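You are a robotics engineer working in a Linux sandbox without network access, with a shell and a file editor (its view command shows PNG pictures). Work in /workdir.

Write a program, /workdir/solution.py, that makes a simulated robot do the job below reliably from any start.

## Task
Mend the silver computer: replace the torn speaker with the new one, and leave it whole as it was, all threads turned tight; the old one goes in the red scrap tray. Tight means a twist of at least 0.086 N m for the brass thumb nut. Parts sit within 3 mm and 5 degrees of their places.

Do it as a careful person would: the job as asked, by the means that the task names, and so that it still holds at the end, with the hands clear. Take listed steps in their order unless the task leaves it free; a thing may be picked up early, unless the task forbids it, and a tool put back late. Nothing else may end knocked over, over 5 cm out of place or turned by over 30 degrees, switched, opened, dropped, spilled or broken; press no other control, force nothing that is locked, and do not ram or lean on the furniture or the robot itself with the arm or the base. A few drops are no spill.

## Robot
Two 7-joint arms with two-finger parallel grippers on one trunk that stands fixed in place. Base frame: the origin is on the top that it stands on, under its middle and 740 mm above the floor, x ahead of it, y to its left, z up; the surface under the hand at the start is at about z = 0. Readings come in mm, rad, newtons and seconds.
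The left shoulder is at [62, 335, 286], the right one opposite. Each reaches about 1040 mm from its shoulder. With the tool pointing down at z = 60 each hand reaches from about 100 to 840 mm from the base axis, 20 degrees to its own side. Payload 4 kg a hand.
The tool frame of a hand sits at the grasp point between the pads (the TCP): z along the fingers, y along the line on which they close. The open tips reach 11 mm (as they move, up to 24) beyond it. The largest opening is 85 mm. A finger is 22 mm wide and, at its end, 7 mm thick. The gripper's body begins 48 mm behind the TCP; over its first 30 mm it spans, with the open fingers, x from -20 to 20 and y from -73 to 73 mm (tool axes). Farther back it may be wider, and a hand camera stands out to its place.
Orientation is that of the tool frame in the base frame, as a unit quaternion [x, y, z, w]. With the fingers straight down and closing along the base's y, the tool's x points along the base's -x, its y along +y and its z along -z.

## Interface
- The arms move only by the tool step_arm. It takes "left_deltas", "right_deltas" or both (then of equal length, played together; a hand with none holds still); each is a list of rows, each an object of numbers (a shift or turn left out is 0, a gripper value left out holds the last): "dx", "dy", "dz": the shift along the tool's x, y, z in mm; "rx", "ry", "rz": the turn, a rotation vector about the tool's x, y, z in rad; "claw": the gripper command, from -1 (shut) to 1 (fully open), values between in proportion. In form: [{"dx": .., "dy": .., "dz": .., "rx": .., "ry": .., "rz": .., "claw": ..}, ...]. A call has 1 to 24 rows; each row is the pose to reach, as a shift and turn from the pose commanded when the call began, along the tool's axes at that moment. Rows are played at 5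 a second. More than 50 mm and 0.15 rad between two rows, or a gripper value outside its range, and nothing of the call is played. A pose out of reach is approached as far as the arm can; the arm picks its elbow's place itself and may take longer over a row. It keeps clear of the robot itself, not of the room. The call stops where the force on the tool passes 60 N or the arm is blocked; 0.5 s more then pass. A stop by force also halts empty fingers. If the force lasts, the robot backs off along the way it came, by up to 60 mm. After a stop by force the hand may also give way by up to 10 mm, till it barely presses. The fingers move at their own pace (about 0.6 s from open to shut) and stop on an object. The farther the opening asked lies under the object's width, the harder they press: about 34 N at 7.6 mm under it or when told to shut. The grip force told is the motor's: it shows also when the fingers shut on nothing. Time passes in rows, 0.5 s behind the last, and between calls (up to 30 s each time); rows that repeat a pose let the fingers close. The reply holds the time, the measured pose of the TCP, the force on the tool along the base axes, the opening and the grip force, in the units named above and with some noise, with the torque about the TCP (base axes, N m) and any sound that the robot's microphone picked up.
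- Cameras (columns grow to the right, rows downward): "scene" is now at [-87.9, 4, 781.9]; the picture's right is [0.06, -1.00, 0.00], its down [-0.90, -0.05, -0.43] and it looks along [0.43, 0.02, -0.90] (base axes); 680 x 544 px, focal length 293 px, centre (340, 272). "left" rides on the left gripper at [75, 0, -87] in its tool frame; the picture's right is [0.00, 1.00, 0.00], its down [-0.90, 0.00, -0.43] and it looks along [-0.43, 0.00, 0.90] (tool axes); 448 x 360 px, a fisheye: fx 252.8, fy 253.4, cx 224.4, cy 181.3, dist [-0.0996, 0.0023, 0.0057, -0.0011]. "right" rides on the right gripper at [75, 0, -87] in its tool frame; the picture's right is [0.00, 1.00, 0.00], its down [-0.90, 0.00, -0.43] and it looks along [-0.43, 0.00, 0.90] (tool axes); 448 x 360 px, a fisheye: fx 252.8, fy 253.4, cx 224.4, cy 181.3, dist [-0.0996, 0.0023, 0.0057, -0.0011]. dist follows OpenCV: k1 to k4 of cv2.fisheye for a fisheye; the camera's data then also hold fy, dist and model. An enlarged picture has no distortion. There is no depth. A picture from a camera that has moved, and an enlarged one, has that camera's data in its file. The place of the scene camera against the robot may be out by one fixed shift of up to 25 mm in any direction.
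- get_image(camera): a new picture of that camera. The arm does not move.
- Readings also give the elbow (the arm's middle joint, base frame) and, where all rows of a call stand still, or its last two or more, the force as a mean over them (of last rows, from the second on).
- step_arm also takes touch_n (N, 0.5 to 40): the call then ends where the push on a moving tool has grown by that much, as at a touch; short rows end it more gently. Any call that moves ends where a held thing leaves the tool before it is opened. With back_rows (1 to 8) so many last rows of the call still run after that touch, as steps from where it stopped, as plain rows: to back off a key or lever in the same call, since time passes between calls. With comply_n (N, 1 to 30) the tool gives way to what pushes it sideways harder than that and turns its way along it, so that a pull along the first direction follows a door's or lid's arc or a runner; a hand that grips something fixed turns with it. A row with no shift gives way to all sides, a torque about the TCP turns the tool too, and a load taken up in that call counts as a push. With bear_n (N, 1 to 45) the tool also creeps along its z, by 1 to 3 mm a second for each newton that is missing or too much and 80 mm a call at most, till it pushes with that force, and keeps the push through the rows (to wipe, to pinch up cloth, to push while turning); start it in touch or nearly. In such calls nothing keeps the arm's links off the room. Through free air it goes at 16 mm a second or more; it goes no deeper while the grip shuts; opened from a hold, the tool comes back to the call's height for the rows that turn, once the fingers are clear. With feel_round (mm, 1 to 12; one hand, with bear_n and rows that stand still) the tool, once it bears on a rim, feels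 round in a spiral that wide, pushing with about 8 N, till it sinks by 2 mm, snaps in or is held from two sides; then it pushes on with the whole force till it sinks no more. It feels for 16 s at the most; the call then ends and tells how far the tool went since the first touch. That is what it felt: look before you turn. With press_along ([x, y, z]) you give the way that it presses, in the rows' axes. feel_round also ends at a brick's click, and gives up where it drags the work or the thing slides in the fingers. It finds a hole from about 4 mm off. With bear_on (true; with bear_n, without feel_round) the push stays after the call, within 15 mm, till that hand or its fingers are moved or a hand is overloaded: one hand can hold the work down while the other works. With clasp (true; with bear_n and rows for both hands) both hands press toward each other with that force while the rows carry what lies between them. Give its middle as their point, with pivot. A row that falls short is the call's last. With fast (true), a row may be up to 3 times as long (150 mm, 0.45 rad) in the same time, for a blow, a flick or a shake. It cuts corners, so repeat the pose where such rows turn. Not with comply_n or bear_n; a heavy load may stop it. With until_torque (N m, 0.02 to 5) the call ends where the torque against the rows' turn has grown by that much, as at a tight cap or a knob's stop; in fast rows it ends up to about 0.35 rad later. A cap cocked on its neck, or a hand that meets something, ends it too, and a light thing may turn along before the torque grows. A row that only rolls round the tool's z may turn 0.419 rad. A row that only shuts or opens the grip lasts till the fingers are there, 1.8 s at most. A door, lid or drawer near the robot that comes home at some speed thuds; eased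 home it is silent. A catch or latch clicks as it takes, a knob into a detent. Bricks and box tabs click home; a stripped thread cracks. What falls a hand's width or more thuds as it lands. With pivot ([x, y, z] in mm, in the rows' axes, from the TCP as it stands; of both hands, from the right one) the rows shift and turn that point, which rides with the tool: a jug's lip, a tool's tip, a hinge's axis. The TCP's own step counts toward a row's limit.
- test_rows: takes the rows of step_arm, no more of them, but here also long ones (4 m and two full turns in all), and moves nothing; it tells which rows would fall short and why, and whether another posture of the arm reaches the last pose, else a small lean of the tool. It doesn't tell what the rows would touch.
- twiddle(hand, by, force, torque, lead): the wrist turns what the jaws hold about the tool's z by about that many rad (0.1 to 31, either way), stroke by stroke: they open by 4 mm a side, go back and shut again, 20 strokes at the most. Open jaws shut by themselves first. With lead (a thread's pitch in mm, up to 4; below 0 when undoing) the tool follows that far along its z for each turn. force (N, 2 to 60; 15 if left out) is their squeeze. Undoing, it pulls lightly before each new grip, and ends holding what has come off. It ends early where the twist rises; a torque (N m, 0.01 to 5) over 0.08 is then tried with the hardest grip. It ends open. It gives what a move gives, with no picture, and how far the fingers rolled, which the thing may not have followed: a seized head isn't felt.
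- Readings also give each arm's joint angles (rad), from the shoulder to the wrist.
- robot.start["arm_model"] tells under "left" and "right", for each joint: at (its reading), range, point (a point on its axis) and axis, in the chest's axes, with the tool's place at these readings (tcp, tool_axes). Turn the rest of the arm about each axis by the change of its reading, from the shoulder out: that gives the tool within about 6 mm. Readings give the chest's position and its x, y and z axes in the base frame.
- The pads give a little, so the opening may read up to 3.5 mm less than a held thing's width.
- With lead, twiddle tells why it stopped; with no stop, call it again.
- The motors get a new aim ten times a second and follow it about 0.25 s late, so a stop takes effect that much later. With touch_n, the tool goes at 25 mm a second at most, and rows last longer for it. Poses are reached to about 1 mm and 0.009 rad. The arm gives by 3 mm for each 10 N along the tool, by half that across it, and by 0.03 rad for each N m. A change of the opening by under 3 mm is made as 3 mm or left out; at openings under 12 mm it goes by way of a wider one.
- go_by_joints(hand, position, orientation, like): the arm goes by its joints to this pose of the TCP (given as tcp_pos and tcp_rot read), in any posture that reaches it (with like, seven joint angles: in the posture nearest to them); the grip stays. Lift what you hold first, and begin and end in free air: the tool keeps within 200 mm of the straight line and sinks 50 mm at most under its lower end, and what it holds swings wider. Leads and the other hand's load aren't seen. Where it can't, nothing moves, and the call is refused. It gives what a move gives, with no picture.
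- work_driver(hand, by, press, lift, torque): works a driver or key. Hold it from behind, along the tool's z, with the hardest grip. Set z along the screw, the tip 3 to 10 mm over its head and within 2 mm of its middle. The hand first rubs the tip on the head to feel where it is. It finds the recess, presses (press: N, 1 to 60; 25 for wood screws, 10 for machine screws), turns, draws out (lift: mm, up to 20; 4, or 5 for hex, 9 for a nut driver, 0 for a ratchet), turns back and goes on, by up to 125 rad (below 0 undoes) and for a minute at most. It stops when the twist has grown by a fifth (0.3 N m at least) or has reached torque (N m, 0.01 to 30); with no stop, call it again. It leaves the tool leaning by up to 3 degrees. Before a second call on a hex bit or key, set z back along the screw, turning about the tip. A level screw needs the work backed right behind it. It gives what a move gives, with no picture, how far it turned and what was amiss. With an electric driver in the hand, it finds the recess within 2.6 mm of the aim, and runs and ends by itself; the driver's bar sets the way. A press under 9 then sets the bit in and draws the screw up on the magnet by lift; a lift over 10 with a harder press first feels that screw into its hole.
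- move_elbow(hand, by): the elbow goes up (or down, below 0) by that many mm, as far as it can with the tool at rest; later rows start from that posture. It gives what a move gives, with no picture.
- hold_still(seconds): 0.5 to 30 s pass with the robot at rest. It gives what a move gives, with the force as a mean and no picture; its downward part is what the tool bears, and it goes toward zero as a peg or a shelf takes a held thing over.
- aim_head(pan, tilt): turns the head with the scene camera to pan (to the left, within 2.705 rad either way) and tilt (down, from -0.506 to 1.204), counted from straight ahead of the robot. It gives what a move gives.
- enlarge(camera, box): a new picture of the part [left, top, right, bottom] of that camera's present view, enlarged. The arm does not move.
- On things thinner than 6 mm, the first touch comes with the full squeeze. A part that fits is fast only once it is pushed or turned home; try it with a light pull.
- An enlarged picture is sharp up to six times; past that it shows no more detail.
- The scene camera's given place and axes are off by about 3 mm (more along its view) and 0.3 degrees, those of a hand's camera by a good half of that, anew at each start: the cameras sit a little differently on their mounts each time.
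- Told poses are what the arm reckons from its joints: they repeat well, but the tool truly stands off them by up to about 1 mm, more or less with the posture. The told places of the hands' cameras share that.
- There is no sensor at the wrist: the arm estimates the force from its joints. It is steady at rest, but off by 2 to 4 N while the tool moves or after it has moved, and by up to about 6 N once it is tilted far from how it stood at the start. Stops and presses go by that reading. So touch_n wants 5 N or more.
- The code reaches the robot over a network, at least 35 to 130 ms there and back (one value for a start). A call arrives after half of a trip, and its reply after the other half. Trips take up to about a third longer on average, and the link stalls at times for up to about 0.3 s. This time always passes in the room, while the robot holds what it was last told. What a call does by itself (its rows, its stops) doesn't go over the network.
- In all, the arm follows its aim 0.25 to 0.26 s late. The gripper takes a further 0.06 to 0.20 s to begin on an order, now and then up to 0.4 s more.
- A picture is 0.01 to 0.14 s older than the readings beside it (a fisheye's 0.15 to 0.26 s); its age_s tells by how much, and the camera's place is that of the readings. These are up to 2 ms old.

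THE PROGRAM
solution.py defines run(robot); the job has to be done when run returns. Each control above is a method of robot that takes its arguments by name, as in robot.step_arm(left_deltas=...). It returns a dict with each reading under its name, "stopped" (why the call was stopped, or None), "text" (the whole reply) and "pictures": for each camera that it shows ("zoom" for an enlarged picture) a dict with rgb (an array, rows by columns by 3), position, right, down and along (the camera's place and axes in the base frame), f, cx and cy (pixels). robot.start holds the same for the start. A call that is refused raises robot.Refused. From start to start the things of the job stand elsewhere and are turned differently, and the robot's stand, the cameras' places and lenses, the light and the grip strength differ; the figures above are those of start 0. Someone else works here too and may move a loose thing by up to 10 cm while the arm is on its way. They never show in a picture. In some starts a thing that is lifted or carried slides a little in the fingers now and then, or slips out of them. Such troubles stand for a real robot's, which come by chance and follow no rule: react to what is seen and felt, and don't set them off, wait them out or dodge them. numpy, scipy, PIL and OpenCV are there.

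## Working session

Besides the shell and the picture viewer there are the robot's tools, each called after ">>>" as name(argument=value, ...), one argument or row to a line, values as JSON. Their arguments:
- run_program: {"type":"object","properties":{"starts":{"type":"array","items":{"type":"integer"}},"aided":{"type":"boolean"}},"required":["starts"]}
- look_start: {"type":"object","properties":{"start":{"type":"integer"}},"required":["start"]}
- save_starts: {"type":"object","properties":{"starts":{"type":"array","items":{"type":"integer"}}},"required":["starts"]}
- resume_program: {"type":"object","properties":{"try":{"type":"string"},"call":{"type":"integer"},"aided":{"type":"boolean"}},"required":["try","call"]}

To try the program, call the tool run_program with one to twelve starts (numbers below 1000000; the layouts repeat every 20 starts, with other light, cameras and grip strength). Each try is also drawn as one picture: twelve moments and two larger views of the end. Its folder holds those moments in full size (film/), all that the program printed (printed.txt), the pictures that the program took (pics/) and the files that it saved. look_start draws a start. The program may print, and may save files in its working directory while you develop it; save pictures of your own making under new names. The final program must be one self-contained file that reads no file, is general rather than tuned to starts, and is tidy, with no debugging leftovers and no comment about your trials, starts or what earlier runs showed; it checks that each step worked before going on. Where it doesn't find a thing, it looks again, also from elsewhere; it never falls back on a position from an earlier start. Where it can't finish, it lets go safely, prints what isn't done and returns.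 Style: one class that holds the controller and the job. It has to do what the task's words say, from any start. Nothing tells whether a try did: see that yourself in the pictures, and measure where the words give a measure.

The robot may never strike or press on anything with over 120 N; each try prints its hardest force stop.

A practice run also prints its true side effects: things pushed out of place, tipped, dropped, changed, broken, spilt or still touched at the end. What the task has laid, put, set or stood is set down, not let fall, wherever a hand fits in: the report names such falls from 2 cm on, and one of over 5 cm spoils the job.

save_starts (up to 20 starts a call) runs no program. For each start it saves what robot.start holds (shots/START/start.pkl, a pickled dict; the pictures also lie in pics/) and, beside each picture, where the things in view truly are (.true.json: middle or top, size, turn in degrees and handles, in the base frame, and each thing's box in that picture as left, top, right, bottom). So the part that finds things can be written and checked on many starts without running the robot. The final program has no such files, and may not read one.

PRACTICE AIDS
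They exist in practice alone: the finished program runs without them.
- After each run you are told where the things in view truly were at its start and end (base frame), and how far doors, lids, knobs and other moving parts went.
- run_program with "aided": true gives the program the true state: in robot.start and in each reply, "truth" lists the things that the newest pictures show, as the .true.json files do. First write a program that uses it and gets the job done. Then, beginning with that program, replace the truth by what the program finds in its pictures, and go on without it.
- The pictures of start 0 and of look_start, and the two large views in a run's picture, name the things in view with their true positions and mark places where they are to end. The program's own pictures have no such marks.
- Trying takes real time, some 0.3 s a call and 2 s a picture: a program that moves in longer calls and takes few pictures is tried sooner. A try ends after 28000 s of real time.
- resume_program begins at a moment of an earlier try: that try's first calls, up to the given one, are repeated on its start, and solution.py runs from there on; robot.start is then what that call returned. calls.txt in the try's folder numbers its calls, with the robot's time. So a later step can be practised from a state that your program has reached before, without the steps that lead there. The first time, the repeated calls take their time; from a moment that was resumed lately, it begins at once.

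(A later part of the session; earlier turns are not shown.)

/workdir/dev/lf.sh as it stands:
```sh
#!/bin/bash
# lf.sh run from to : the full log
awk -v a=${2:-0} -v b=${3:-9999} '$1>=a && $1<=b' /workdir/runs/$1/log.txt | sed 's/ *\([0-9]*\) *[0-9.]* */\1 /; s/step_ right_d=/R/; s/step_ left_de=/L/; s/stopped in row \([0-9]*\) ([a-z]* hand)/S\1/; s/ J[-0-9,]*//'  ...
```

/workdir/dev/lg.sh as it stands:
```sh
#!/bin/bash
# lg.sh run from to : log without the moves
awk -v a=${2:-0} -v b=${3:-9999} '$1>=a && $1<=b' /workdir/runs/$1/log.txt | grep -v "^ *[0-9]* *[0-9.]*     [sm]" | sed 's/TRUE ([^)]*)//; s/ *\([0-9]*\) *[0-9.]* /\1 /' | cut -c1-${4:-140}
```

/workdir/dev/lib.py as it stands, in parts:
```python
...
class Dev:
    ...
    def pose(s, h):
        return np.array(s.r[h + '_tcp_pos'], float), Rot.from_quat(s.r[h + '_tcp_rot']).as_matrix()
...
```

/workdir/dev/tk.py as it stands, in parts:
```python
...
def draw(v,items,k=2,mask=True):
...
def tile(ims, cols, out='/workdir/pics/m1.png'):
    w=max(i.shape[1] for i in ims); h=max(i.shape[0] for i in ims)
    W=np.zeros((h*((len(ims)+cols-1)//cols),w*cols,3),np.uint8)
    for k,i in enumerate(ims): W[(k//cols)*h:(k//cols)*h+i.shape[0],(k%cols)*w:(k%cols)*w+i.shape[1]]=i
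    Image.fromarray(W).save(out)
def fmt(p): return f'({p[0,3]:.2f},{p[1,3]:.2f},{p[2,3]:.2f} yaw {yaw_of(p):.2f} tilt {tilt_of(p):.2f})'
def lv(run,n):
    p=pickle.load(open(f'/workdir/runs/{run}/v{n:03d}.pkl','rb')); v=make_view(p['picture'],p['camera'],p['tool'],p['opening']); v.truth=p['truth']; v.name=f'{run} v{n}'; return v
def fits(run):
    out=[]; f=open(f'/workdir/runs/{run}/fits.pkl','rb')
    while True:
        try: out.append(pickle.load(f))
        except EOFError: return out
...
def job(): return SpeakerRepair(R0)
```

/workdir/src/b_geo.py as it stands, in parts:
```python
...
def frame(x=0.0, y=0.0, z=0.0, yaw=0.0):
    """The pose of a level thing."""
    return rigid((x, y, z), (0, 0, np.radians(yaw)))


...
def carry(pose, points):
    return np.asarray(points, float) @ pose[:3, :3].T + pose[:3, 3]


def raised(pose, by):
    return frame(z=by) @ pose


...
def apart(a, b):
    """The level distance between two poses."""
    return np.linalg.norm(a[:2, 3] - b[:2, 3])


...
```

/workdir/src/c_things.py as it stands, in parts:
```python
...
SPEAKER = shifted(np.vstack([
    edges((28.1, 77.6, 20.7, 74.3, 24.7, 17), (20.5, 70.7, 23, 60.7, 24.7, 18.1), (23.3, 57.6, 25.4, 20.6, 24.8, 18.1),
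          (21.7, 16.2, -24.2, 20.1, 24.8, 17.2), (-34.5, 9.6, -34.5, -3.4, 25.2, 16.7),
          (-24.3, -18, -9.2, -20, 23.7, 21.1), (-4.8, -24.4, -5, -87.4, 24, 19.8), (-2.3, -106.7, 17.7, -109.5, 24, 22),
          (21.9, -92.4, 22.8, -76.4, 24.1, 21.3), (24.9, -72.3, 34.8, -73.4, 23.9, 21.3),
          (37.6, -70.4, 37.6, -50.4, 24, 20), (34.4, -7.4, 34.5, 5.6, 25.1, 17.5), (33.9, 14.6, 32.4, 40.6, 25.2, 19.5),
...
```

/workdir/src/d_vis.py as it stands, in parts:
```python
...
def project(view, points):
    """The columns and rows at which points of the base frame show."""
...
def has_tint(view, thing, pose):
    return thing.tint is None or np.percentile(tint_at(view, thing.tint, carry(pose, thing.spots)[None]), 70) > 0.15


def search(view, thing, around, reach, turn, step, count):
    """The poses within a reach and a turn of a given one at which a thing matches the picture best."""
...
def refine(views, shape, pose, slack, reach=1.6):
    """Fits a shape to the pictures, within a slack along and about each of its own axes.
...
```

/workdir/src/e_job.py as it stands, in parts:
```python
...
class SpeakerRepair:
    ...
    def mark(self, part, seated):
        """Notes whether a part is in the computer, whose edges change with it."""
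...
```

View /workdir/pics/m1.png

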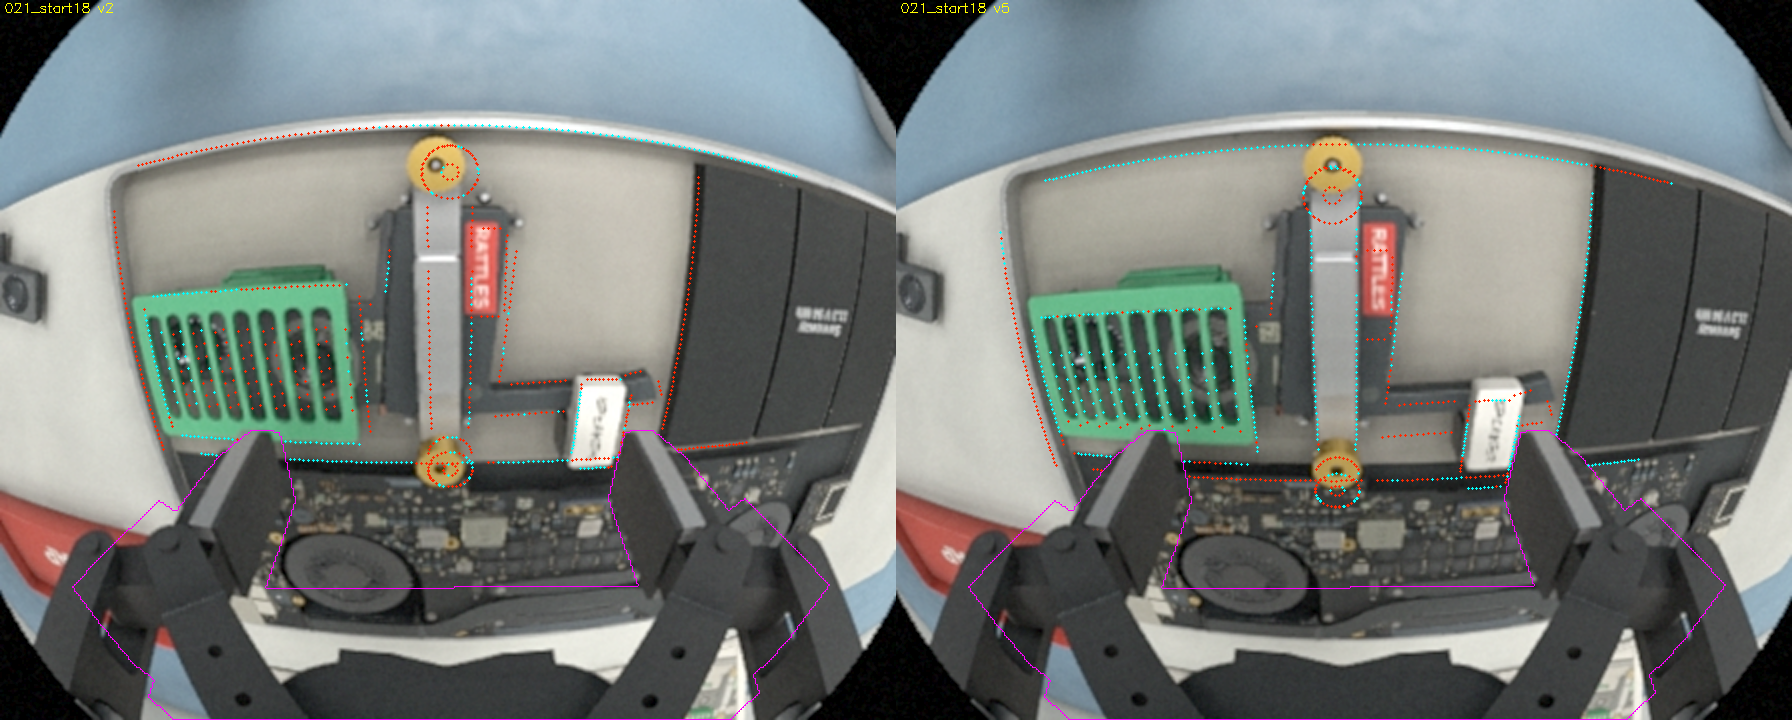

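```bash
cd /workdir; rm -f pics/m1.png; python3 - <<'E'
exec(open('/workdir/dev/tk.py').read())
J=job(); ims=[]
for f in fits('021_start18'):
    if f['kind']=='spot' and f['n'] in (29,30):
        v=lv('021_start18',f['n']); p=f['fit']['pose'] if f['fit'] else f['before']
        for q in J.parts: J.mark(q,q.name in f['seated'])
        sh=J.computer.shape if f['name']=='computer' else SPEAKER
        ims.append(draw(v,[(sh,p)])); print(f['n'],fmt(v.tool),fmt(v.camera))
        if f['n']==30:
            for dz in (0,2,4):
              for q in search(v,J.new,raised(p,dz),14,6,1.0,3):
                r=refine([v],SPEAKER,q,(3,3,3,0.002,0.002,0.05),2); print(dz,fmt(q),fmt(r.pose),r.match,has_tint(v,J.new,r.pose))
tile(ims[:2],2)
E
dev/lg.sh 021_start1 0 999 170 | grep -B6 -A8 "new speaker is not"| grep -v cpu;  dev/lg.sh 021_start4 0 999 170 | grep -B6 -A8 "new speaker is not"| grep -v cpu
```

```text
29 (259.30,27.10,84.20 yaw 149.44 tilt 0.21) (322.77,-10.37,171.40 yaw 59.50 tilt 25.43)
30 (167.70,-149.20,73.10 yaw 76.41 tilt 0.06) (151.25,-223.70,163.25 yaw -13.62 tilt 25.59)
0 (173.43,-198.98,8.00 yaw 166.99 tilt 0.00) (172.84,-200.02,13.24 yaw 167.28 tilt 0.01) 0.8865546218487395 True
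0 (180.43,-179.98,8.00 yaw 169.99 tilt 0.00) (180.67,-178.84,5.00 yaw 168.93 tilt 0.01) 0.23828125 False
0 (184.43,-179.98,8.00 yaw 171.99 tilt 0.00) (183.54,-181.35,9.15 yaw 172.09 tilt 0.00) 0.140625 False
2 (173.43,-198.98,10.00 yaw 166.99 tilt 0.00) (172.84,-200.03,13.28 yaw 167.28 tilt 0.00) 0.8823529411764706 True
2 (174.43,-190.98,10.00 yaw 165.99 tilt 0.00) (174.35,-193.14,13.11 yaw 166.91 tilt 0.01) 0.4122448979591837 True
2 (176.43,-181.98,10.00 yaw 165.99 tilt 0.00) (176.09,-184.15,13.83 yaw 166.72 tilt 0.01) 0.3187250996015936 False
4 (173.43,-199.98,12.00 yaw 166.99 tilt 0.00) (172.84,-200.04,13.31 yaw 167.29 tilt 0.00) 0.8865546218487395 True
4 (174.43,-190.98,12.00 yaw 165.99 tilt 0.00) (174.35,-193.14,13.14 yaw 166.91 tilt 0.01) 0.4122448979591837 True
4 (180.43,-179.98,12.00 yaw 169.99 tilt 0.00) (180.78,-178.05,6.49 yaw 168.98 tilt 0.01) 0.24609375 False
218 v33 spot torn speaker (381.9,-139.4,12.7 y-0.4 t0.0) seen 0.95 match 0.69  tilt 0 ERR 0.9 0.6 0.7 -0.4
218 ===== fit new speaker real 535
223     go_by hand=left positio=[399.9, 539.7, 349.8] orienta=[0.966, -0.26, -0.001, -0.002] like=[-1.3125926535897925, 0.2879999999999998, -0.9565926535897926, 1.508, 0.
226 v34 spot computer (198.9,130.4,0.2 y-0.2 t0.1) seen 0.36 match 0.71  tilt 0 ERR -2.1 0.4 0.2 -0.2
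226   hold left (14.1,-43.0,26.1 y-90.5 t0.0) 43 misses 0
229 v35 spot new speaker NOT FOUND  tilt 0 ERR -0.7 0.0 -2.5 -0.4
229 !!!!! RuntimeError('the new speaker is not where it was')
236 v37 sight new speaker (173.1,-146.0,6.9 y-110.3 t0.2) seen 1.00 match 0.83  tilt 0 ERR 0.1 -0.0 -1.1 -0.3
240 v38 spot computer (203.2,130.9,1.4 y-0.8 t0.1) seen 0.41 match 0.80  tilt 0 ERR 2.2 0.9 1.4 -0.8
240   hold left (14.1,-43.0,26.1 y-90.5 t0.0) 43 misses 0
242 v39 spot new speaker (174.3,-147.3,8.3 y-110.7 t0.0) seen 0.95 match 0.75  tilt 0 ERR 1.4 -1.3 0.3 -0.7
244   lower gap 0.4 off [-0.3  0.1]
249 v40 load new speaker (242.6,-107.5,47.4 y-144.9 t0.2) seen 0.82 match 0.90  tilt 1 ERR 0.6 -1.5 1.4 -0.9
249       in hand [ 0.4 -0.2 -0. ] [-0.  -0.1  0.5]
186   lower gap -1.0 off [-0.2  0.3]
189 v25 spot torn speaker (380.5,-88.9,12.4 y0.0 t0.0) seen 0.93 match 0.71  tilt 0 ERR 0.5 0.1 0.4 0.0
189 ===== fit new speaker real 460
193 v26 spot computer (200.8,181.4,-0.5 y-0.1 t0.1) seen 0.37 match 0.72  tilt 0 ERR -0.2 1.4 -0.5 -0.1
193   hold left (14.1,-43.0,26.1 y89.5 t0.0) 43 misses 0
195 v27 spot new speaker NOT FOUND  tilt 0 ERR -93.0 -33.0 0.0 -3.1
195 !!!!! RuntimeError('the new speaker is not where it was')
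203 v29 sight new speaker (246.2,-65.4,8.4 y18.4 t0.6) seen 1.00 match 0.96  tilt 0 ERR 0.2 -0.5 0.4 -0.6
203   hold right (14.1,-43.0,28.6 y-90.5 t0.0) 43 misses 0
205 v30 spot new speaker (247.0,-65.4,7.9 y18.2 t0.0) seen 0.94 match 0.93  tilt 0 ERR 1.0 -0.4 -0.1 -0.8
207   lower gap 0.3 off [0.1 0.8]
212 v31 load new speaker (200.8,165.4,43.6 y0.1 t0.9) seen 0.81 match 0.78  tilt 2 ERR 0.8 0.5 1.1 -0.9
212       in hand [ 1.3 -0.6  0.1] [ 0.1 -1.  -0.2]
212 v31 spot computer (201.7,179.9,-0.2 y-0.2 t0.1) seen 0.51 match 0.98  tilt 0 ERR 0.7 -0.1 -0.2 -0.2
```

View /workdir/pics/m1.png

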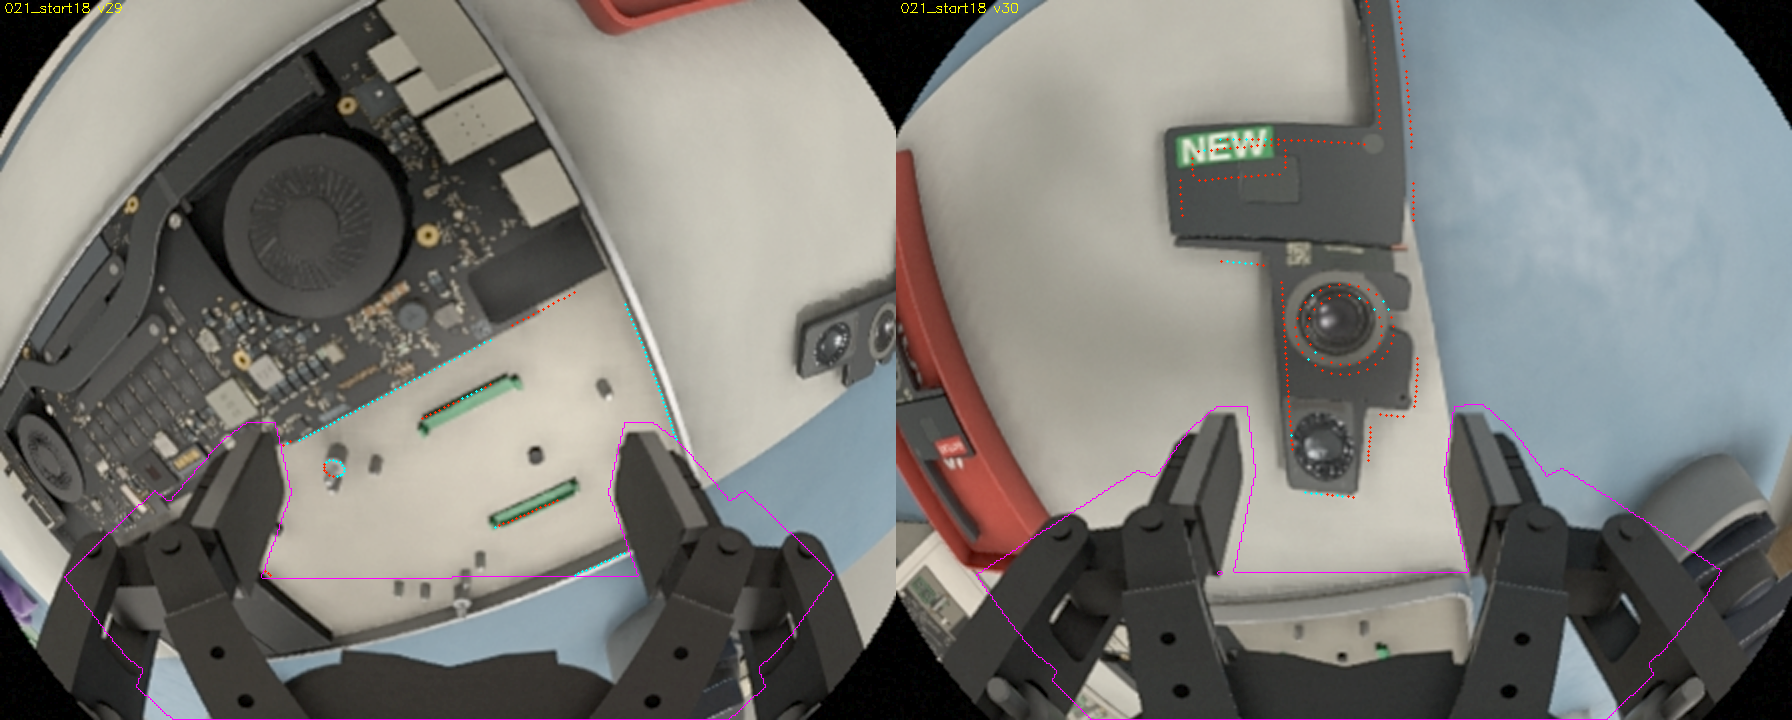

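```bash
cd /workdir; dev/lg.sh 021_start6 0 999 150 | grep -B8 -A32 "nut slipped"| grep -v cpu; n=$(grep -m1 "does not catch" runs/021_start6/log.txt | awk '{print $1}'); dev/lf.sh 021_start6 $((n-26)) $((n)) 150 | grep -v cpu | cut -c1-130
```

```text
50   lower gap -0.0 off [ 0.5 -0.6]
55 v12 load guard (586.8,-234.3,42.5 y0.1 t4.0) seen 0.78 match 0.90  tilt 4 ERR -0.2 0.3 -0.6 0.1
55       in hand [-1.1  0.1  3. ] [-0.1  4.   0. ]
58   lower gap -0.4 off [0.5 0.4]
61 v13 spot guard (586.8,-233.0,0.0 y0.2 t0.0) seen 1.00 match 0.79  tilt 0 ERR -0.2 0.0 0.0 0.2
61 ===== take_off far thumb nut real 131
63 v14 spot computer (250.8,130.8,-0.1 y-0.0 t0.0) seen 0.73 match 0.83  tilt 0 ERR -0.2 0.8 -0.1 -0.0
65   lower gap 0.7 off [ 0.4 -0.5]
104 !!!!! RuntimeError('the far thumb nut slipped out of the fingers')
108 v16 sight far thumb nut (470.2,-202.6,10.8 y0.1 t3.9) seen 1.00 match 0.98  tilt 180 ERR 0.5 0.6 -1.7 0.0
108   hold right (0.0,0.0,26.2 y-90.0 t0.0) 14.5 misses 0
110 v17 spot far thumb nut (470.1,-202.9,10.8 y0.1 t3.9) seen 1.00 match 0.97  tilt 180 ERR 0.3 0.3 -1.7 -0.0
112   lower gap 10.6 off [-0.4 -0.5]
112 !!!!! RuntimeError('the fingers met something on the way to the far thumb nut')
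117 v19 sight far thumb nut (471.3,-202.6,10.1 y0.0 t5.3) seen 1.00 match 0.99  tilt 180 ERR -0.3 0.5 -2.4 -0.0
117   hold right (0.0,0.0,27.5 y-180.0 t0.0) 14.5 misses 1
122 v20 spot far thumb nut (470.6,-202.9,10.2 y0.0 t5.3) seen 1.00 match 0.97  tilt 180 ERR -1.0 0.2 -2.3 0.0
124   lower gap 0.3 off [-0.3  0.4]
129 v21 load far thumb nut (501.2,-303.8,45.2 y0.1 t3.0) seen 0.73 match 0.98  tilt 175 ERR -1.0 0.2 -2.3 0.0
129       in hand [-1.1  0.2  0.4] [ 0.1  3.  -0. ]
132   lower gap -1.7 off [ 0.2 -0.6]
135 v22 spot far thumb nut (503.2,-304.1,-0.1 y-0.0 t0.0) seen 1.00 match 0.96  tilt 180 ERR 1.2 -0.1 -0.6 0.0
135 ===== take_off near thumb nut real 325
139 v23 spot computer (251.4,130.8,0.0 y0.2 t0.0) seen 0.73 match 0.73  tilt 0 ERR 0.4 0.8 0.0 0.2
141   lower gap 0.8 off [0.8 0.1]
181 v24 load near thumb nut (455.6,-302.5,46.2 y0.4 t1.0) seen 0.64 match 0.98  tilt 0 ERR -0.4 0.4 -0.8 0.0
181       in hand [0.2 0.1 0.3] [0.  1.2 0. ]
183   lower gap -0.9 off [0.5 0.4]
186 v25 spot near thumb nut (457.0,-302.7,-0.1 y0.3 t0.0) seen 1.00 match 1.00  tilt 0 ERR 0.0 1.3 -0.1 -0.0
186 ===== take_off bracket real 466
190 v26 spot computer (251.7,130.6,-0.1 y0.1 t0.0) seen 0.83 match 0.82  tilt 0 ERR -0.3 0.6 -0.1 0.1
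192   lower gap 0.0 off [0.3 0.4]
198 v27 load bracket (591.8,-328.5,47.1 y0.1 t0.7) seen 0.75 match 0.96  tilt 1 ERR -0.2 0.5 0.1 0.1
198       in hand [-1.  -0.  -0.1] [-0.1  0.5  0. ]
200   lower gap -0.6 off [0.4 0.2]
203 v28 spot bracket (591.8,-328.4,-0.2 y0.0 t0.0) seen 1.00 match 0.84  tilt 0 ERR -0.2 0.6 -0.2 0.0
203 ===== scrap torn speaker real 494
206 v29 spot computer (251.9,130.9,0.0 y-0.0 t0.0) seen 0.75 match 0.85  tilt 0 ERR -0.1 0.9 0.0 -0.0
208   lower gap -0.5 off [0.4 0.6]
327 R7 touch_n=15 (502.5,-303.3,73.6 y-90.0 t0.4) F [-0.2, -1.2, -1.5] o 14.8 sw15 ey-391 
328 move_ hand=right by=300 (503.3,-303.3,73.1 y-90.0 t0.3) F [-1.0, -1.1, -0.8] o 14.8 sw10 ey-364 right hand out of reach, appro
329 R18 (299.2,131.3,74.1 y-89.6 t0.1) F [-1.7, 0.6, -0.3] o 14.8 sw9 ey-94 
330 v45 load far thumb nut (299.2,131.3,47.1 y0.3 t0.8) seen 0.71 match 0.94 TRUE (299.0,131.0,47.0 y9.0 t0.0) tilt 180 ERR 0.2 0.
330 in hand [-0.4  0.1  0.7] [0.1 0.5 0. ]
330 v45 spot computer (252.4,130.9,0.1 y0.1 t0.0) seen 0.68 match 0.78 TRUE (252.0,131.0,0.0 y-0.0 t0.0) tilt 0 ERR 0.4 -0.1 0.1 0
331 R2 touch_n=10 (300.9,131.1,66.9 y-90.2 t0.4) F [-0.5, 0.7, 0.4] o 14.8 sw9 ey-90 
332 R10 touch_n=8 (300.4,131.6,56.1 y-90.2 t0.3) F [-1.4, -0.3, 1.7] o 14.8 sw9 ey-85 S10: TOUCH now lies on the row's line, as fa
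332 lower gap 1.1 off [0.2 0.3]
333 R1 (300.5,131.2,56.0 y-90.2 t0.2) F [-1.3, 1.0, 2.7] o 14.8 sw9 ey-85 
334 R22 (301.0,130.3,56.1 y106.8 t0.7) F [-1.5, 0.8, 2.5] o 14.8 sw-21 ey-26 
335 R5 (300.5,130.3,56.1 y69.8 t0.6) F [-1.7, 0.0, 2.4] o 14.8 sw-30 ey-8 
336 R5 touch_n=6 (300.1,130.8,62.0 y70.1 t0.6) F [-1.0, 0.6, -0.6] o 14.8 sw-30 ey-10 
337 R22 (301.1,130.8,61.4 y-126.6 t0.7) F [0.3, 0.0, -2.0] o 14.8 sw2 ey-73 
338 R21 (300.6,130.4,61.7 y29.9 t0.7) F [-1.1, 0.7, 1.0] o 14.8 sw33 ey-130 
339 R7 touch_n=8 (299.9,131.0,56.1 y29.8 t0.7) F [-1.3, -0.8, 2.8] o 14.8 sw33 ey-127 S7: TOUCH now lies on the row's line, as far
339 lower gap 1.0 off [-0.2  0.3]
340 R1 (299.9,130.5,56.1 y29.8 t0.8) F [-1.1, 0.2, 3.6] o 14.8 sw33 ey-128 
341 R22 (301.0,131.5,56.2 y-133.8 t0.6) F [-0.2, -1.6, 1.7] o 14.8 sw2 ey-71 
342 R21 (300.7,130.1,56.1 y70.1 t0.7) F [-1.5, 0.3, 1.7] o 14.8 sw-29 ey-10 
343 R5 touch_n=6 (300.6,129.9,61.6 y70.1 t0.7) F [-1.8, 0.3, 0.4] o 14.8 sw-29 ey-13 
344 R22 (301.1,131.4,61.7 y-126.4 t0.8) F [-0.8, 1.4, -0.7] o 14.8 sw3 ey-75 
345 R21 (300.7,130.3,62.4 y29.8 t0.6) F [-1.8, -0.6, -0.4] o 14.8 sw33 ey-130 
346 R7 touch_n=8 (300.0,131.0,56.2 y29.8 t0.6) F [-1.1, -0.5, 1.2] o 14.8 sw33 ey-128 S7: TOUCH now lies on the row's line, as far
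346 lower gap 1.1 off [-0.1  0.4]
347 R1 (300.0,130.3,56.0 y29.8 t0.7) F [-1.2, -0.1, 2.1] o 14.8 sw32 ey-128 
348 R22 (300.9,131.6,56.1 y-133.8 t0.6) F [0.0, -0.3, 2.8] o 14.8 sw1 ey-70 
349 R21 (300.8,130.4,56.1 y69.8 t0.8) F [-0.9, -0.3, 2.0] o 14.8 sw-29 ey-10 
350 R5 touch_n=6 (300.5,130.6,61.8 y69.8 t0.8) F [-0.4, -0.3, -0.1] o 14.8 sw-29 ey-12 
351 R22 (300.6,131.4,62.5 y-126.3 t0.8) F [-0.6, -0.9, -0.6] o 14.8 sw3 ey-76 
352 R21 (300.5,130.6,62.0 y29.8 t0.6) F [-0.3, 0.6, 0.5] o 14.8 sw32 ey-130 
353 R7 touch_n=8 (300.3,131.0,55.5 y29.9 t0.6) F [-1.6, -1.8, 7.1] o 14.8 sw32 ey-127 
353 lower gap 0.3 off [0.2 0.4]
353 !!!!! RuntimeError('the thread of the far thumb nut does not catch')
```

```bash
cd /workdir; dev/lg.sh 021_start8 0 999 150 | grep -B12 -A14 "does not go into"| grep -v cpu; dev/lg.sh 021_start5 0 999 150 | grep -A42 "fit link"| grep -v cpu
```

```text
237   lower gap 2.2 off [-0.1  0.4]
239   lower gap 2.7 off [ 0.2 -0.6]
241   lower gap 2.2 off [0.4 0.5]
243   lower gap 2.3 off [-0.4 -0.2]
245   lower gap 2.3 off [0.7 0.1]
249 v34 load bracket (593.7,-329.3,46.6 y0.2 t2.3) seen 0.74 match 0.83  tilt 1 ERR 0.5 -0.3 2.6 0.2
249       in hand [-1.7  0.2 -0. ] [ 0.   4.  -0.1]
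252   lower gap 5.2 off [-0.   0.6]
255 v35 load bracket (592.5,-379.3,45.7 y0.2 t0.5) seen 0.75 match 0.91  tilt 3 ERR 0.5 -0.3 2.2 0.2
255       in hand [-0.8  0.2  0.2] [-0.   3.4 -0.1]
257   lower gap 2.4 off [-0.2 -0.3]
260 v36 spot bracket (591.2,-379.3,-0.2 y0.3 t0.0) seen 1.00 match 0.89  tilt 0 ERR -0.8 -0.3 -0.2 0.3
260 !!!!! RuntimeError('the bracket does not go into its seat')
260   hold right (0.0,0.0,26.8 y-180.0 t0.0) 12.8 misses 0
262 v37 spot bracket (591.5,-379.2,-0.4 y0.3 t0.1) seen 1.00 match 0.93  tilt 0 ERR -0.5 -0.2 -0.4 0.3
264   lower gap 0.0 off [ 0.2 -0.1]
270 v38 load bracket (252.2,130.1,46.5 y0.2 t0.5) seen 0.75 match 0.89  tilt 0 ERR -0.8 0.1 -0.5 0.2
270       in hand [-0.4  0.4  0.2] [ 0.   0.6 -0.1]
270 v38 spot computer (251.6,130.2,-0.6 y0.2 t0.1) seen 0.70 match 0.81  tilt 0 ERR -0.4 0.2 -0.6 0.2
272   lower gap 0.9 off [0.3 0.2]
275 v39 spot bracket (252.2,130.2,25.6 y0.0 t0.7) seen 1.00 match 0.92  tilt 0 ERR 0.2 -0.7 -0.4 0.0
275 v39 spot computer (251.9,130.1,-0.7 y0.2 t0.2) seen 0.82 match 0.71  tilt 0 ERR -0.1 0.1 -0.7 0.2
275 ===== fit near thumb nut real 593
275   hold right (0.0,0.0,26.2 y-90.0 t0.0) 14.5 misses 0
278 v40 spot near thumb nut (458.1,-302.0,-0.2 y0.0 t0.0) seen 1.00 match 0.97  tilt 0 ERR 0.1 1.0 -0.2 0.0
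280   lower gap 0.2 off [-0.   0.2]
285 v41 load near thumb nut (203.7,130.7,46.5 y0.2 t1.5) seen 0.63 match 0.96  tilt 1 ERR 0.7 0.6 -0.5 -0.0
351 ===== fit link real 1138
351   hold right (0.0,0.0,25.5 y-90.0 t0.0) 31.6 misses 0
353 v46 spot link (496.5,-410.1,0.1 y-0.1 t0.0) seen 1.00 match 1.00  tilt 0 ERR -0.5 -0.1 0.1 -0.1
355   lower gap 0.7 off [ 0.1 -0.2]
360 v47 load link (287.2,131.9,47.3 y-0.0 t2.4) seen 0.69 match 0.85  tilt 0 ERR 0.2 -0.3 -0.7 -0.0
360       in hand [-0.7 -0.   0.9] [-0.   2.3  0.1]
360 v47 spot computer (251.5,79.8,-0.1 y0.0 t0.3) seen 0.37 match 0.79  tilt 0 ERR 0.5 -0.2 -0.1 0.0
363   lower gap 2.1 off [0.1 0.1]
366 v48 spot link (287.6,133.7,27.3 y1.3 t0.3) seen 1.00 match 0.91  tilt 0 ERR 0.6 0.7 0.3 1.3
366 v48 spot computer (251.6,79.7,-0.1 y0.0 t0.3) seen 0.46 match 0.78  tilt 0 ERR 0.6 -0.3 -0.1 0.0
369   lower gap 1.1 off [0.4 0.4]
373 v49 spot link (287.6,133.8,26.8 y0.9 t0.2) seen 1.00 match 0.86  tilt 0 ERR 0.6 0.8 0.8 0.9
373 v49 spot computer (251.7,79.8,0.1 y0.1 t0.3) seen 0.45 match 0.77  tilt 0 ERR 0.7 -0.2 0.1 0.1
373 !!!!! RuntimeError('the link does not sit in its seat')
373   hold right (0.0,0.0,25.5 y-90.0 t0.0) 31.6 misses 0
375 v50 spot link (287.5,133.8,26.8 y0.6 t0.2) seen 1.00 match 0.95  tilt 0 ERR 0.5 0.8 0.8 0.6
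377   lower gap -0.8 off [0.3 0.5]
382 v51 load link (287.5,132.8,47.0 y0.2 t2.2) seen 0.69 match 0.85  tilt 0 ERR 0.5 0.6 1.0 0.2
382       in hand [-1. -0.  0.] [-0.1  2.4  0.3]
382 v51 spot computer (251.6,79.8,0.2 y0.0 t0.3) seen 0.37 match 0.84  tilt 0 ERR 0.6 -0.2 0.2 0.0
385   lower gap 3.1 off [-0.3  0.6]
387   lower gap 2.8 off [0.  0.4]
389   lower gap 3.6 off [ 0.4 -0.7]
391   lower gap 2.9 off [-0.7  0.2]
393   lower gap 3.1 off [0.4 0.5]
397 v52 load link (496.2,-410.9,46.1 y0.7 t3.5) seen 0.69 match 1.00  tilt 2 ERR -0.7 0.9 0.1 0.7
397       in hand [-2.6  0.1  0.6] [ 0.1  6.  -0.2]
400   lower gap 1.2 off [0.2 0.3]
403 v53 spot link (496.8,-411.1,-0.1 y-0.1 t0.0) seen 1.00 match 1.00  tilt 0 ERR -0.2 -0.1 -0.1 -0.1
403 !!!!! RuntimeError('the link does not go into its seat')
403   hold right (0.0,0.0,25.5 y-90.0 t0.0) 31.6 misses 0
405 v54 spot link (496.7,-411.1,-0.1 y0.1 t0.0) seen 1.00 match 1.00  tilt 0 ERR -0.3 -0.1 -0.1 0.1
407   lower gap 0.5 off [ 0.2 -0.1]
412 v55 load link (287.8,133.5,47.5 y0.0 t0.8) seen 0.69 match 0.88  tilt 0 ERR -0.2 0.5 -0.5 0.0
412       in hand [-0.  -0.   0.6] [-0.   0.7  0.1]
412 v55 spot computer (251.7,79.7,0.4 y0.0 t0.3) seen 0.37 match 0.82  tilt 0 ERR 0.7 -0.3 0.4 0.0
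414   lower gap 1.5 off [0.2 0.3]
417 v56 spot link (287.9,132.9,26.9 y0.5 t0.4) seen 1.00 match 0.90  tilt 0 ERR 0.9 -0.1 -0.1 0.5
417 v56 spot computer (251.5,79.9,0.5 y0.1 t0.3) seen 0.45 match 0.77  tilt 0 ERR 0.5 -0.1 0.5 0.1
419   lower gap 0.7 off [0.5 0.6]
423 v57 spot link (287.8,133.7,27.1 y0.9 t0.4) seen 1.00 match 0.90  tilt 0 ERR 0.8 0.7 1.1 0.9
423 v57 spot computer (251.9,79.8,0.5 y0.1 t0.3) seen 0.44 match 0.77  tilt 0 ERR 0.9 -0.2 0.5 0.1
423 !!!!! RuntimeError('the link does not sit in its seat')
```

```bash
cd /workdir; dev/lf.sh 021_start6 95 105 220; ls runs/021_start6/film runs/021_start6/pics | head -30; grep -n "^10[0-5]\|^9[89]" runs/021_start6/calls.txt | cut -c1-200; rm -f pics/m1.png; python3 - <<'E'
exec(open('/workdir/dev/tk.py').read())
ims=[]
for n,f in ((17,None),(22,None),(25,None),(45,None),(21,None),(24,None)):
    v=lv('021_start6',n)
    F=[f for f in fits('021_start6') if f['n']==n and 'nut' in f['name']][0]
    u=project(v,carry(F['fit']['pose'],[0,0,5])).astype(int)
    im=v.picture['rgb'][u[1]-30:u[1]+30,u[0]-30:u[0]+30]
    im=cv2.resize(im,None,fx=5,fy=5,interpolation=cv2.INTER_CUBIC); cv2.putText(im,f'v{n} '+F['name'],(4,12),0,0.45,(255,0,255),1); ims.append(im)
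tile(ims,3)
E
```

```text
95 R1 (299.3,130.6,58.5 y30.3 t0.1) F [-1.3, 0.2, 0.2] o 24.0 sw45 ey-142 
96 R14 (298.9,131.2,59.0 y69.8 t0.1) F [-0.1, -0.3, -1.6] o 24.0 sw-47 ey25 
97 R1 (299.2,131.1,58.7 y70.0 t0.1) F [0.3, -0.3, -1.8] o 13.9 sw-47 ey25 
98 R14 (299.7,131.1,59.2 y30.3 t0.1) F [-0.7, -0.7, 1.4] o 13.9 sw61 ey-153 
99 R5 touch_n=6 (299.3,131.0,65.8 y30.1 t0.1) F [-1.2, 0.2, -1.6] o 13.9 sw61 ey-153 
100 R7 touch_n=12 (299.0,130.8,77.7 y30.1 t0.1) F [-2.1, -0.4, -1.4] o 13.9 sw60 ey-156 
101 move_ hand=right by=300 (298.8,130.8,77.7 y30.1 t0.1) F [-0.4, -0.1, 0.0] o 13.9 sw3 ey-84 right hand out of reach, approached as far as the arm can: row 1
102 R7 (382.0,-48.5,75.1 y-19.3 t0.2) F [-1.4, 0.8, 1.3] o 13.9 sw-5 ey-159 
103 R6 (454.2,-202.4,74.1 y-61.8 t0.3) F [-0.3, 0.0, 0.8] o 0.0 sw-10 ey-213 S6: the held thing left the tool; the commanded pose is now the measured one
104 R1 (454.1,-202.3,74.0 y-61.8 t0.3) F [-0.3, 0.1, 0.9] o 24.0 sw-10 ey-213 
104 !!!!! RuntimeError('the far thumb nut slipped out of the fingers')
105 R6 (419.3,-187.4,170.2 y-90.2 t0.1) F [-1.5, -0.9, 0.9] o 85.2 sw-12 ey-224 
runs/021_start6/film:
00_0s.png
01_45s.png
02_83s.png
03_138s.png
04_230s.png
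05_366s.png
06_505s.png
07_752s.png
08_930s.png
09_1150s.png
10_1347s.png
11_1638s.png

runs/021_start6/pics:
000_left.json
000_left.png
000_right.json
000_right.png
000_scene.json
000_scene.png
011_right.json
011_right.png
014_right.json
014_right.png
018_right.json
018_right.png
026_right.json
026_right.png
031_right.json
98:98 195.6 s step_arm
99:99 197.1 s step_arm
100:100 199.1 s step_arm
101:101 202.1 s move_elbow
102:102 204.5 s step_arm
103:103 206.4 s step_arm
104:104 207.6 s step_arm
105:105 209.4 s step_arm
```

View /workdir/pics/m1.png

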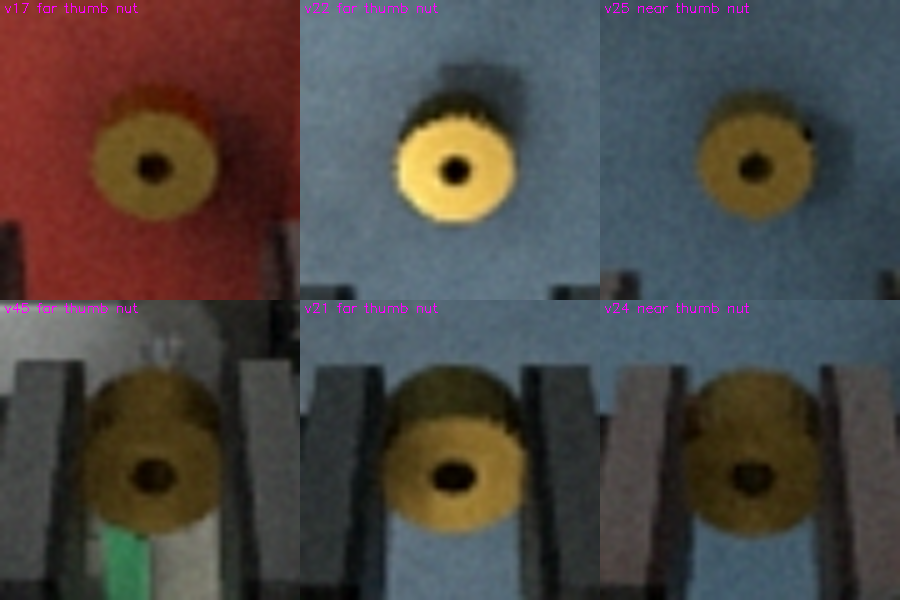

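```bash
cd /workdir; cat > dev/t6.py <<'E'
exec(open('/workdir/dev/tk.py').read())
J=job(); rng=np.random.default_rng(0)
T={t.name:t for t in [J.computer,J.tray,*J.parts]}
FREE=(3,3,3,0.002,0.002,0.03)
cases=[]
for run in ('021_start18','021_start1','021_start8','021_start5','019_start0','019_start9'):
    for f in fits(run):
        if f['kind']=='spot' and f['fit'] and f['fit']['match']>0.68 and f['name']!='scrap tray' and not f['load']: cases.append((run,f))
print(len(cases)); cases=[cases[i] for i in rng.permutation(len(cases))[:70]]
variants={'1.0x3':(1.0,3),'1.5x5':(1.5,5),'2.0x5':(2.0,5),'1.5x8':(1.5,8)}
res={k:[] for k in variants}; tm={k:0 for k in variants}
for run,f in cases:
    v=lv(run,f['n']); th=T[f['name']]
    for q in J.parts: J.mark(q,q.name in f['seated'])
    true=f['fit']['pose']
    for rep in range(2):
        prior=frame(*rng.uniform(-6,6,2),rng.uniform(-3.5,3.5))@true@frame(yaw=rng.uniform(-2,2))
        for k,(step,count) in variants.items():
            t=time.time()
            ps=search(v,th,prior,14,min(th.spin,6),step,count)
            r=max([refine([v],th.shape,p,FREE,1.5*step+0.5) for p in ps],key=lambda r:r.match*np.sqrt(r.seen))
            tm[k]+=time.time()-t
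            ok=r.match>f['fit']['match']-0.1 and apart(r.pose,true)<2.5
            res[k].append(ok)
            if not ok and k=='1.5x5': print(run,f['n'],f['name'],round(f['fit']['seen'],2),round(f['fit']['match'],2),round(r.match,2),np.round(r.pose[:3,3]-true[:3,3],1))
for k in res: print(k,np.mean(res[k]),tm[k]/len(res[k]))
E
python3 dev/t6.py
```

```text
219
021_start5 64 link 1.0 0.71 0.76 [ -1.  -19.2   4.3]
021_start5 56 computer 0.45 0.77 0.55 [ 0.2 -1.1 -1.3]
021_start18 45 computer 0.36 0.71 0.67 [-0.4 -2.5 -0.5]
021_start8 51 computer 0.44 0.74 0.61 [ 0.7 -1.1 -3.6]
021_start8 51 computer 0.44 0.74 0.55 [ 0.3 -1.2 -1.9]
021_start18 29 computer 0.37 0.68 0.63 [-1.1 -5.7 -2.4]
021_start8 17 computer 0.72 0.75 0.63 [ 2.5 -0.8 -3.5]
021_start5 49 computer 0.45 0.77 0.61 [ 0.6 -1.1 -3.4]
1.0x3 0.9285714285714286 0.36375312975474766
1.5x5 0.9428571428571428 0.1947286912373134
2.0x5 0.9071428571428571 0.10390491826193674
1.5x8 0.9428571428571428 0.20309992858341763
```

```bash
cd /workdir; ls; ls src dev; wc -l src/*; cat dev/build.sh dev/exp.sh; cat src/a_head.py src/b_geo.py
```

```text
dev
old
pics
runs
shots
solution.py
src
start0
dev:
an.py
ba.pkl
ba.py
build.sh
dbg.py
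e1.py
e10.py
e11.py
e12.py
e13.py
e2.py
e3.py
e4.py
e5.py
e6.py
e7.py
e8.py
e9.py
exp.sh
ins.py
lay.py
lf.sh
lg.sh
lib.py
mont.py
spec0.py
t1.py
t2.py
t3.py
t4.py
t5.py
t6.py
tk.py
v1.py
v2.py
v3.py
v4.py

src:
a_head.py
b_geo.py
c_things.py
d_vis.py
e_job.py
   13 src/a_head.py
  105 src/b_geo.py
  102 src/c_things.py
  219 src/d_vis.py
  587 src/e_job.py
 1026 total
#!/bin/bash
# build.sh [dev [limit [stop]]]
cd /workdir
cat src/a_head.py src/b_geo.py src/c_things.py src/d_vis.py src/e_job.py > solution.py
if [ "$1" = dev ]; then cat dev/dbg.py >> solution.py; echo "LIMIT=${2:-3000}; STOP=${3:-None}" >> solution.py; fi
python3 -m pyflakes solution.py 2>/dev/null; python3 -c "import ast;ast.parse(open('solution.py').read())"; wc -l solution.py
#!/bin/bash
cd /workdir; dev/build.sh dev ${2:-900} "'exp'" >/dev/null; cat dev/$1.py >> solution.py; python3 -m pyflakes solution.py 2>/dev/null; python3 -c "import ast;ast.parse(open('solution.py').read())"
"""Replaces the torn speaker of the silver computer with the new one.

Every thing is known by its edges and is found by fitting them to the pictures of a hand camera.
Lengths are in mm, poses are 4 x 4 matrices in the base frame, and turns are in degrees unless
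they go to the robot.
"""
import re
from types import SimpleNamespace

import cv2
import numpy as np
from scipy.spatial.transform import Rotation

# ---------------------------------------------------------------- poses


def frame(x=0.0, y=0.0, z=0.0, yaw=0.0):
    """The pose of a level thing."""
    return rigid((x, y, z), (0, 0, np.radians(yaw)))


def rigid(shift, turn=(0, 0, 0)):
    """The pose made of a shift and a rotation vector."""
    pose = np.eye(4)
    pose[:3, :3] = Rotation.from_rotvec(turn).as_matrix()
    pose[:3, 3] = shift
    return pose


def turn_of(pose):
    return Rotation.from_matrix(pose[:3, :3]).as_rotvec()


def yaw_of(pose):
    """The turn about the vertical; the y axis tells it for a level thing and for the tool alike."""
    return np.degrees(np.arctan2(-pose[0, 1], pose[1, 1]))


def tilt_of(pose):
    return np.degrees(np.arccos(min(1.0, abs(pose[2, 2]))))


def wrap(angle, period=360.0):
    return (angle + period / 2) % period - period / 2


def carry(pose, points):
    return np.asarray(points, float) @ pose[:3, :3].T + pose[:3, 3]


def raised(pose, by):
    return frame(z=by) @ pose


def at_height(pose, z):
    return raised(pose, z - pose[2, 3])


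def levelled(pose, z):
    return frame(pose[0, 3], pose[1, 3], z, yaw_of(pose))


def apart(a, b):
    """The level distance between two poses."""
    return np.linalg.norm(a[:2, 3] - b[:2, 3])


def unit(vectors):
    return vectors / np.linalg.norm(vectors, axis=-1, keepdims=True)


def tip(opening):
    """How far the fingertips reach beyond the TCP: they swing outward on links as they shut."""
    return np.sqrt(57.15 ** 2 - (opening / 2 - 5) ** 2) - 32.6


inv = np.linalg.inv
DOWN = np.diag([-1.0, 1.0, -1.0, 1.0])

# ---------------------------------------------------------------- shapes
# A shape is an array of edge samples: x, y, top, foot, the outward normal's x and y, and shade.
# Each sample is a bit of an upright wall. What outlines it is its foot while it faces the camera
# and its top while it faces away; a mark on a flat face has both at one height.

DARK, LIGHT, EITHER = 1, -1, 0


def wall(x0, y0, x1, y1, top, foot, shade=EITHER, pitch=2.0):
    """A straight edge with the thing on its left."""
    start, run = np.array([x0, y0], float), np.array([x1 - x0, y1 - y0], float)
    count = max(1, round(np.linalg.norm(run) / pitch))
    normal = unit(np.array([run[1], -run[0]]))
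    return np.array([[*(start + run * (i + 0.5) / count), top, foot, *normal, shade] for i in range(count)])


def ring(x, y, radius, top, foot, shade=EITHER, pitch=1.5, arc=(0, 360)):
    """A round edge; a hole has a radius below zero."""
    count = max(3, round(abs(radius) * np.radians(arc[1] - arc[0]) / pitch))
    angles = np.radians(arc[0] + (arc[1] - arc[0]) * (np.arange(count) + 0.5) / count)
    return np.array([[x + abs(radius) * c, y + abs(radius) * s, top, foot, np.sign(radius) * c, np.sign(radius) * s,
                      shade] for c, s in zip(np.cos(angles), np.sin(angles))])


def block(x0, y0, x1, y1, top, foot, shade=EITHER, corner=1.0, pitch=2.0):
    """The four sides of a box, without its corners."""
    return np.vstack([wall(*ends, top, foot, shade, pitch) for ends in (
        (x0 + corner, y0, x1 - corner, y0), (x1, y0 + corner, x1, y1 - corner),
        (x1 - corner, y1, x0 + corner, y1), (x0, y1 - corner, x0, y0 + corner))])


def shifted(shape, by):
    return shape + [by[0], by[1], by[2], by[2], 0, 0, 0]


def corners_of(shape):
    return np.vstack([shape[:, :3], shape[:, [0, 1, 3]]])
```

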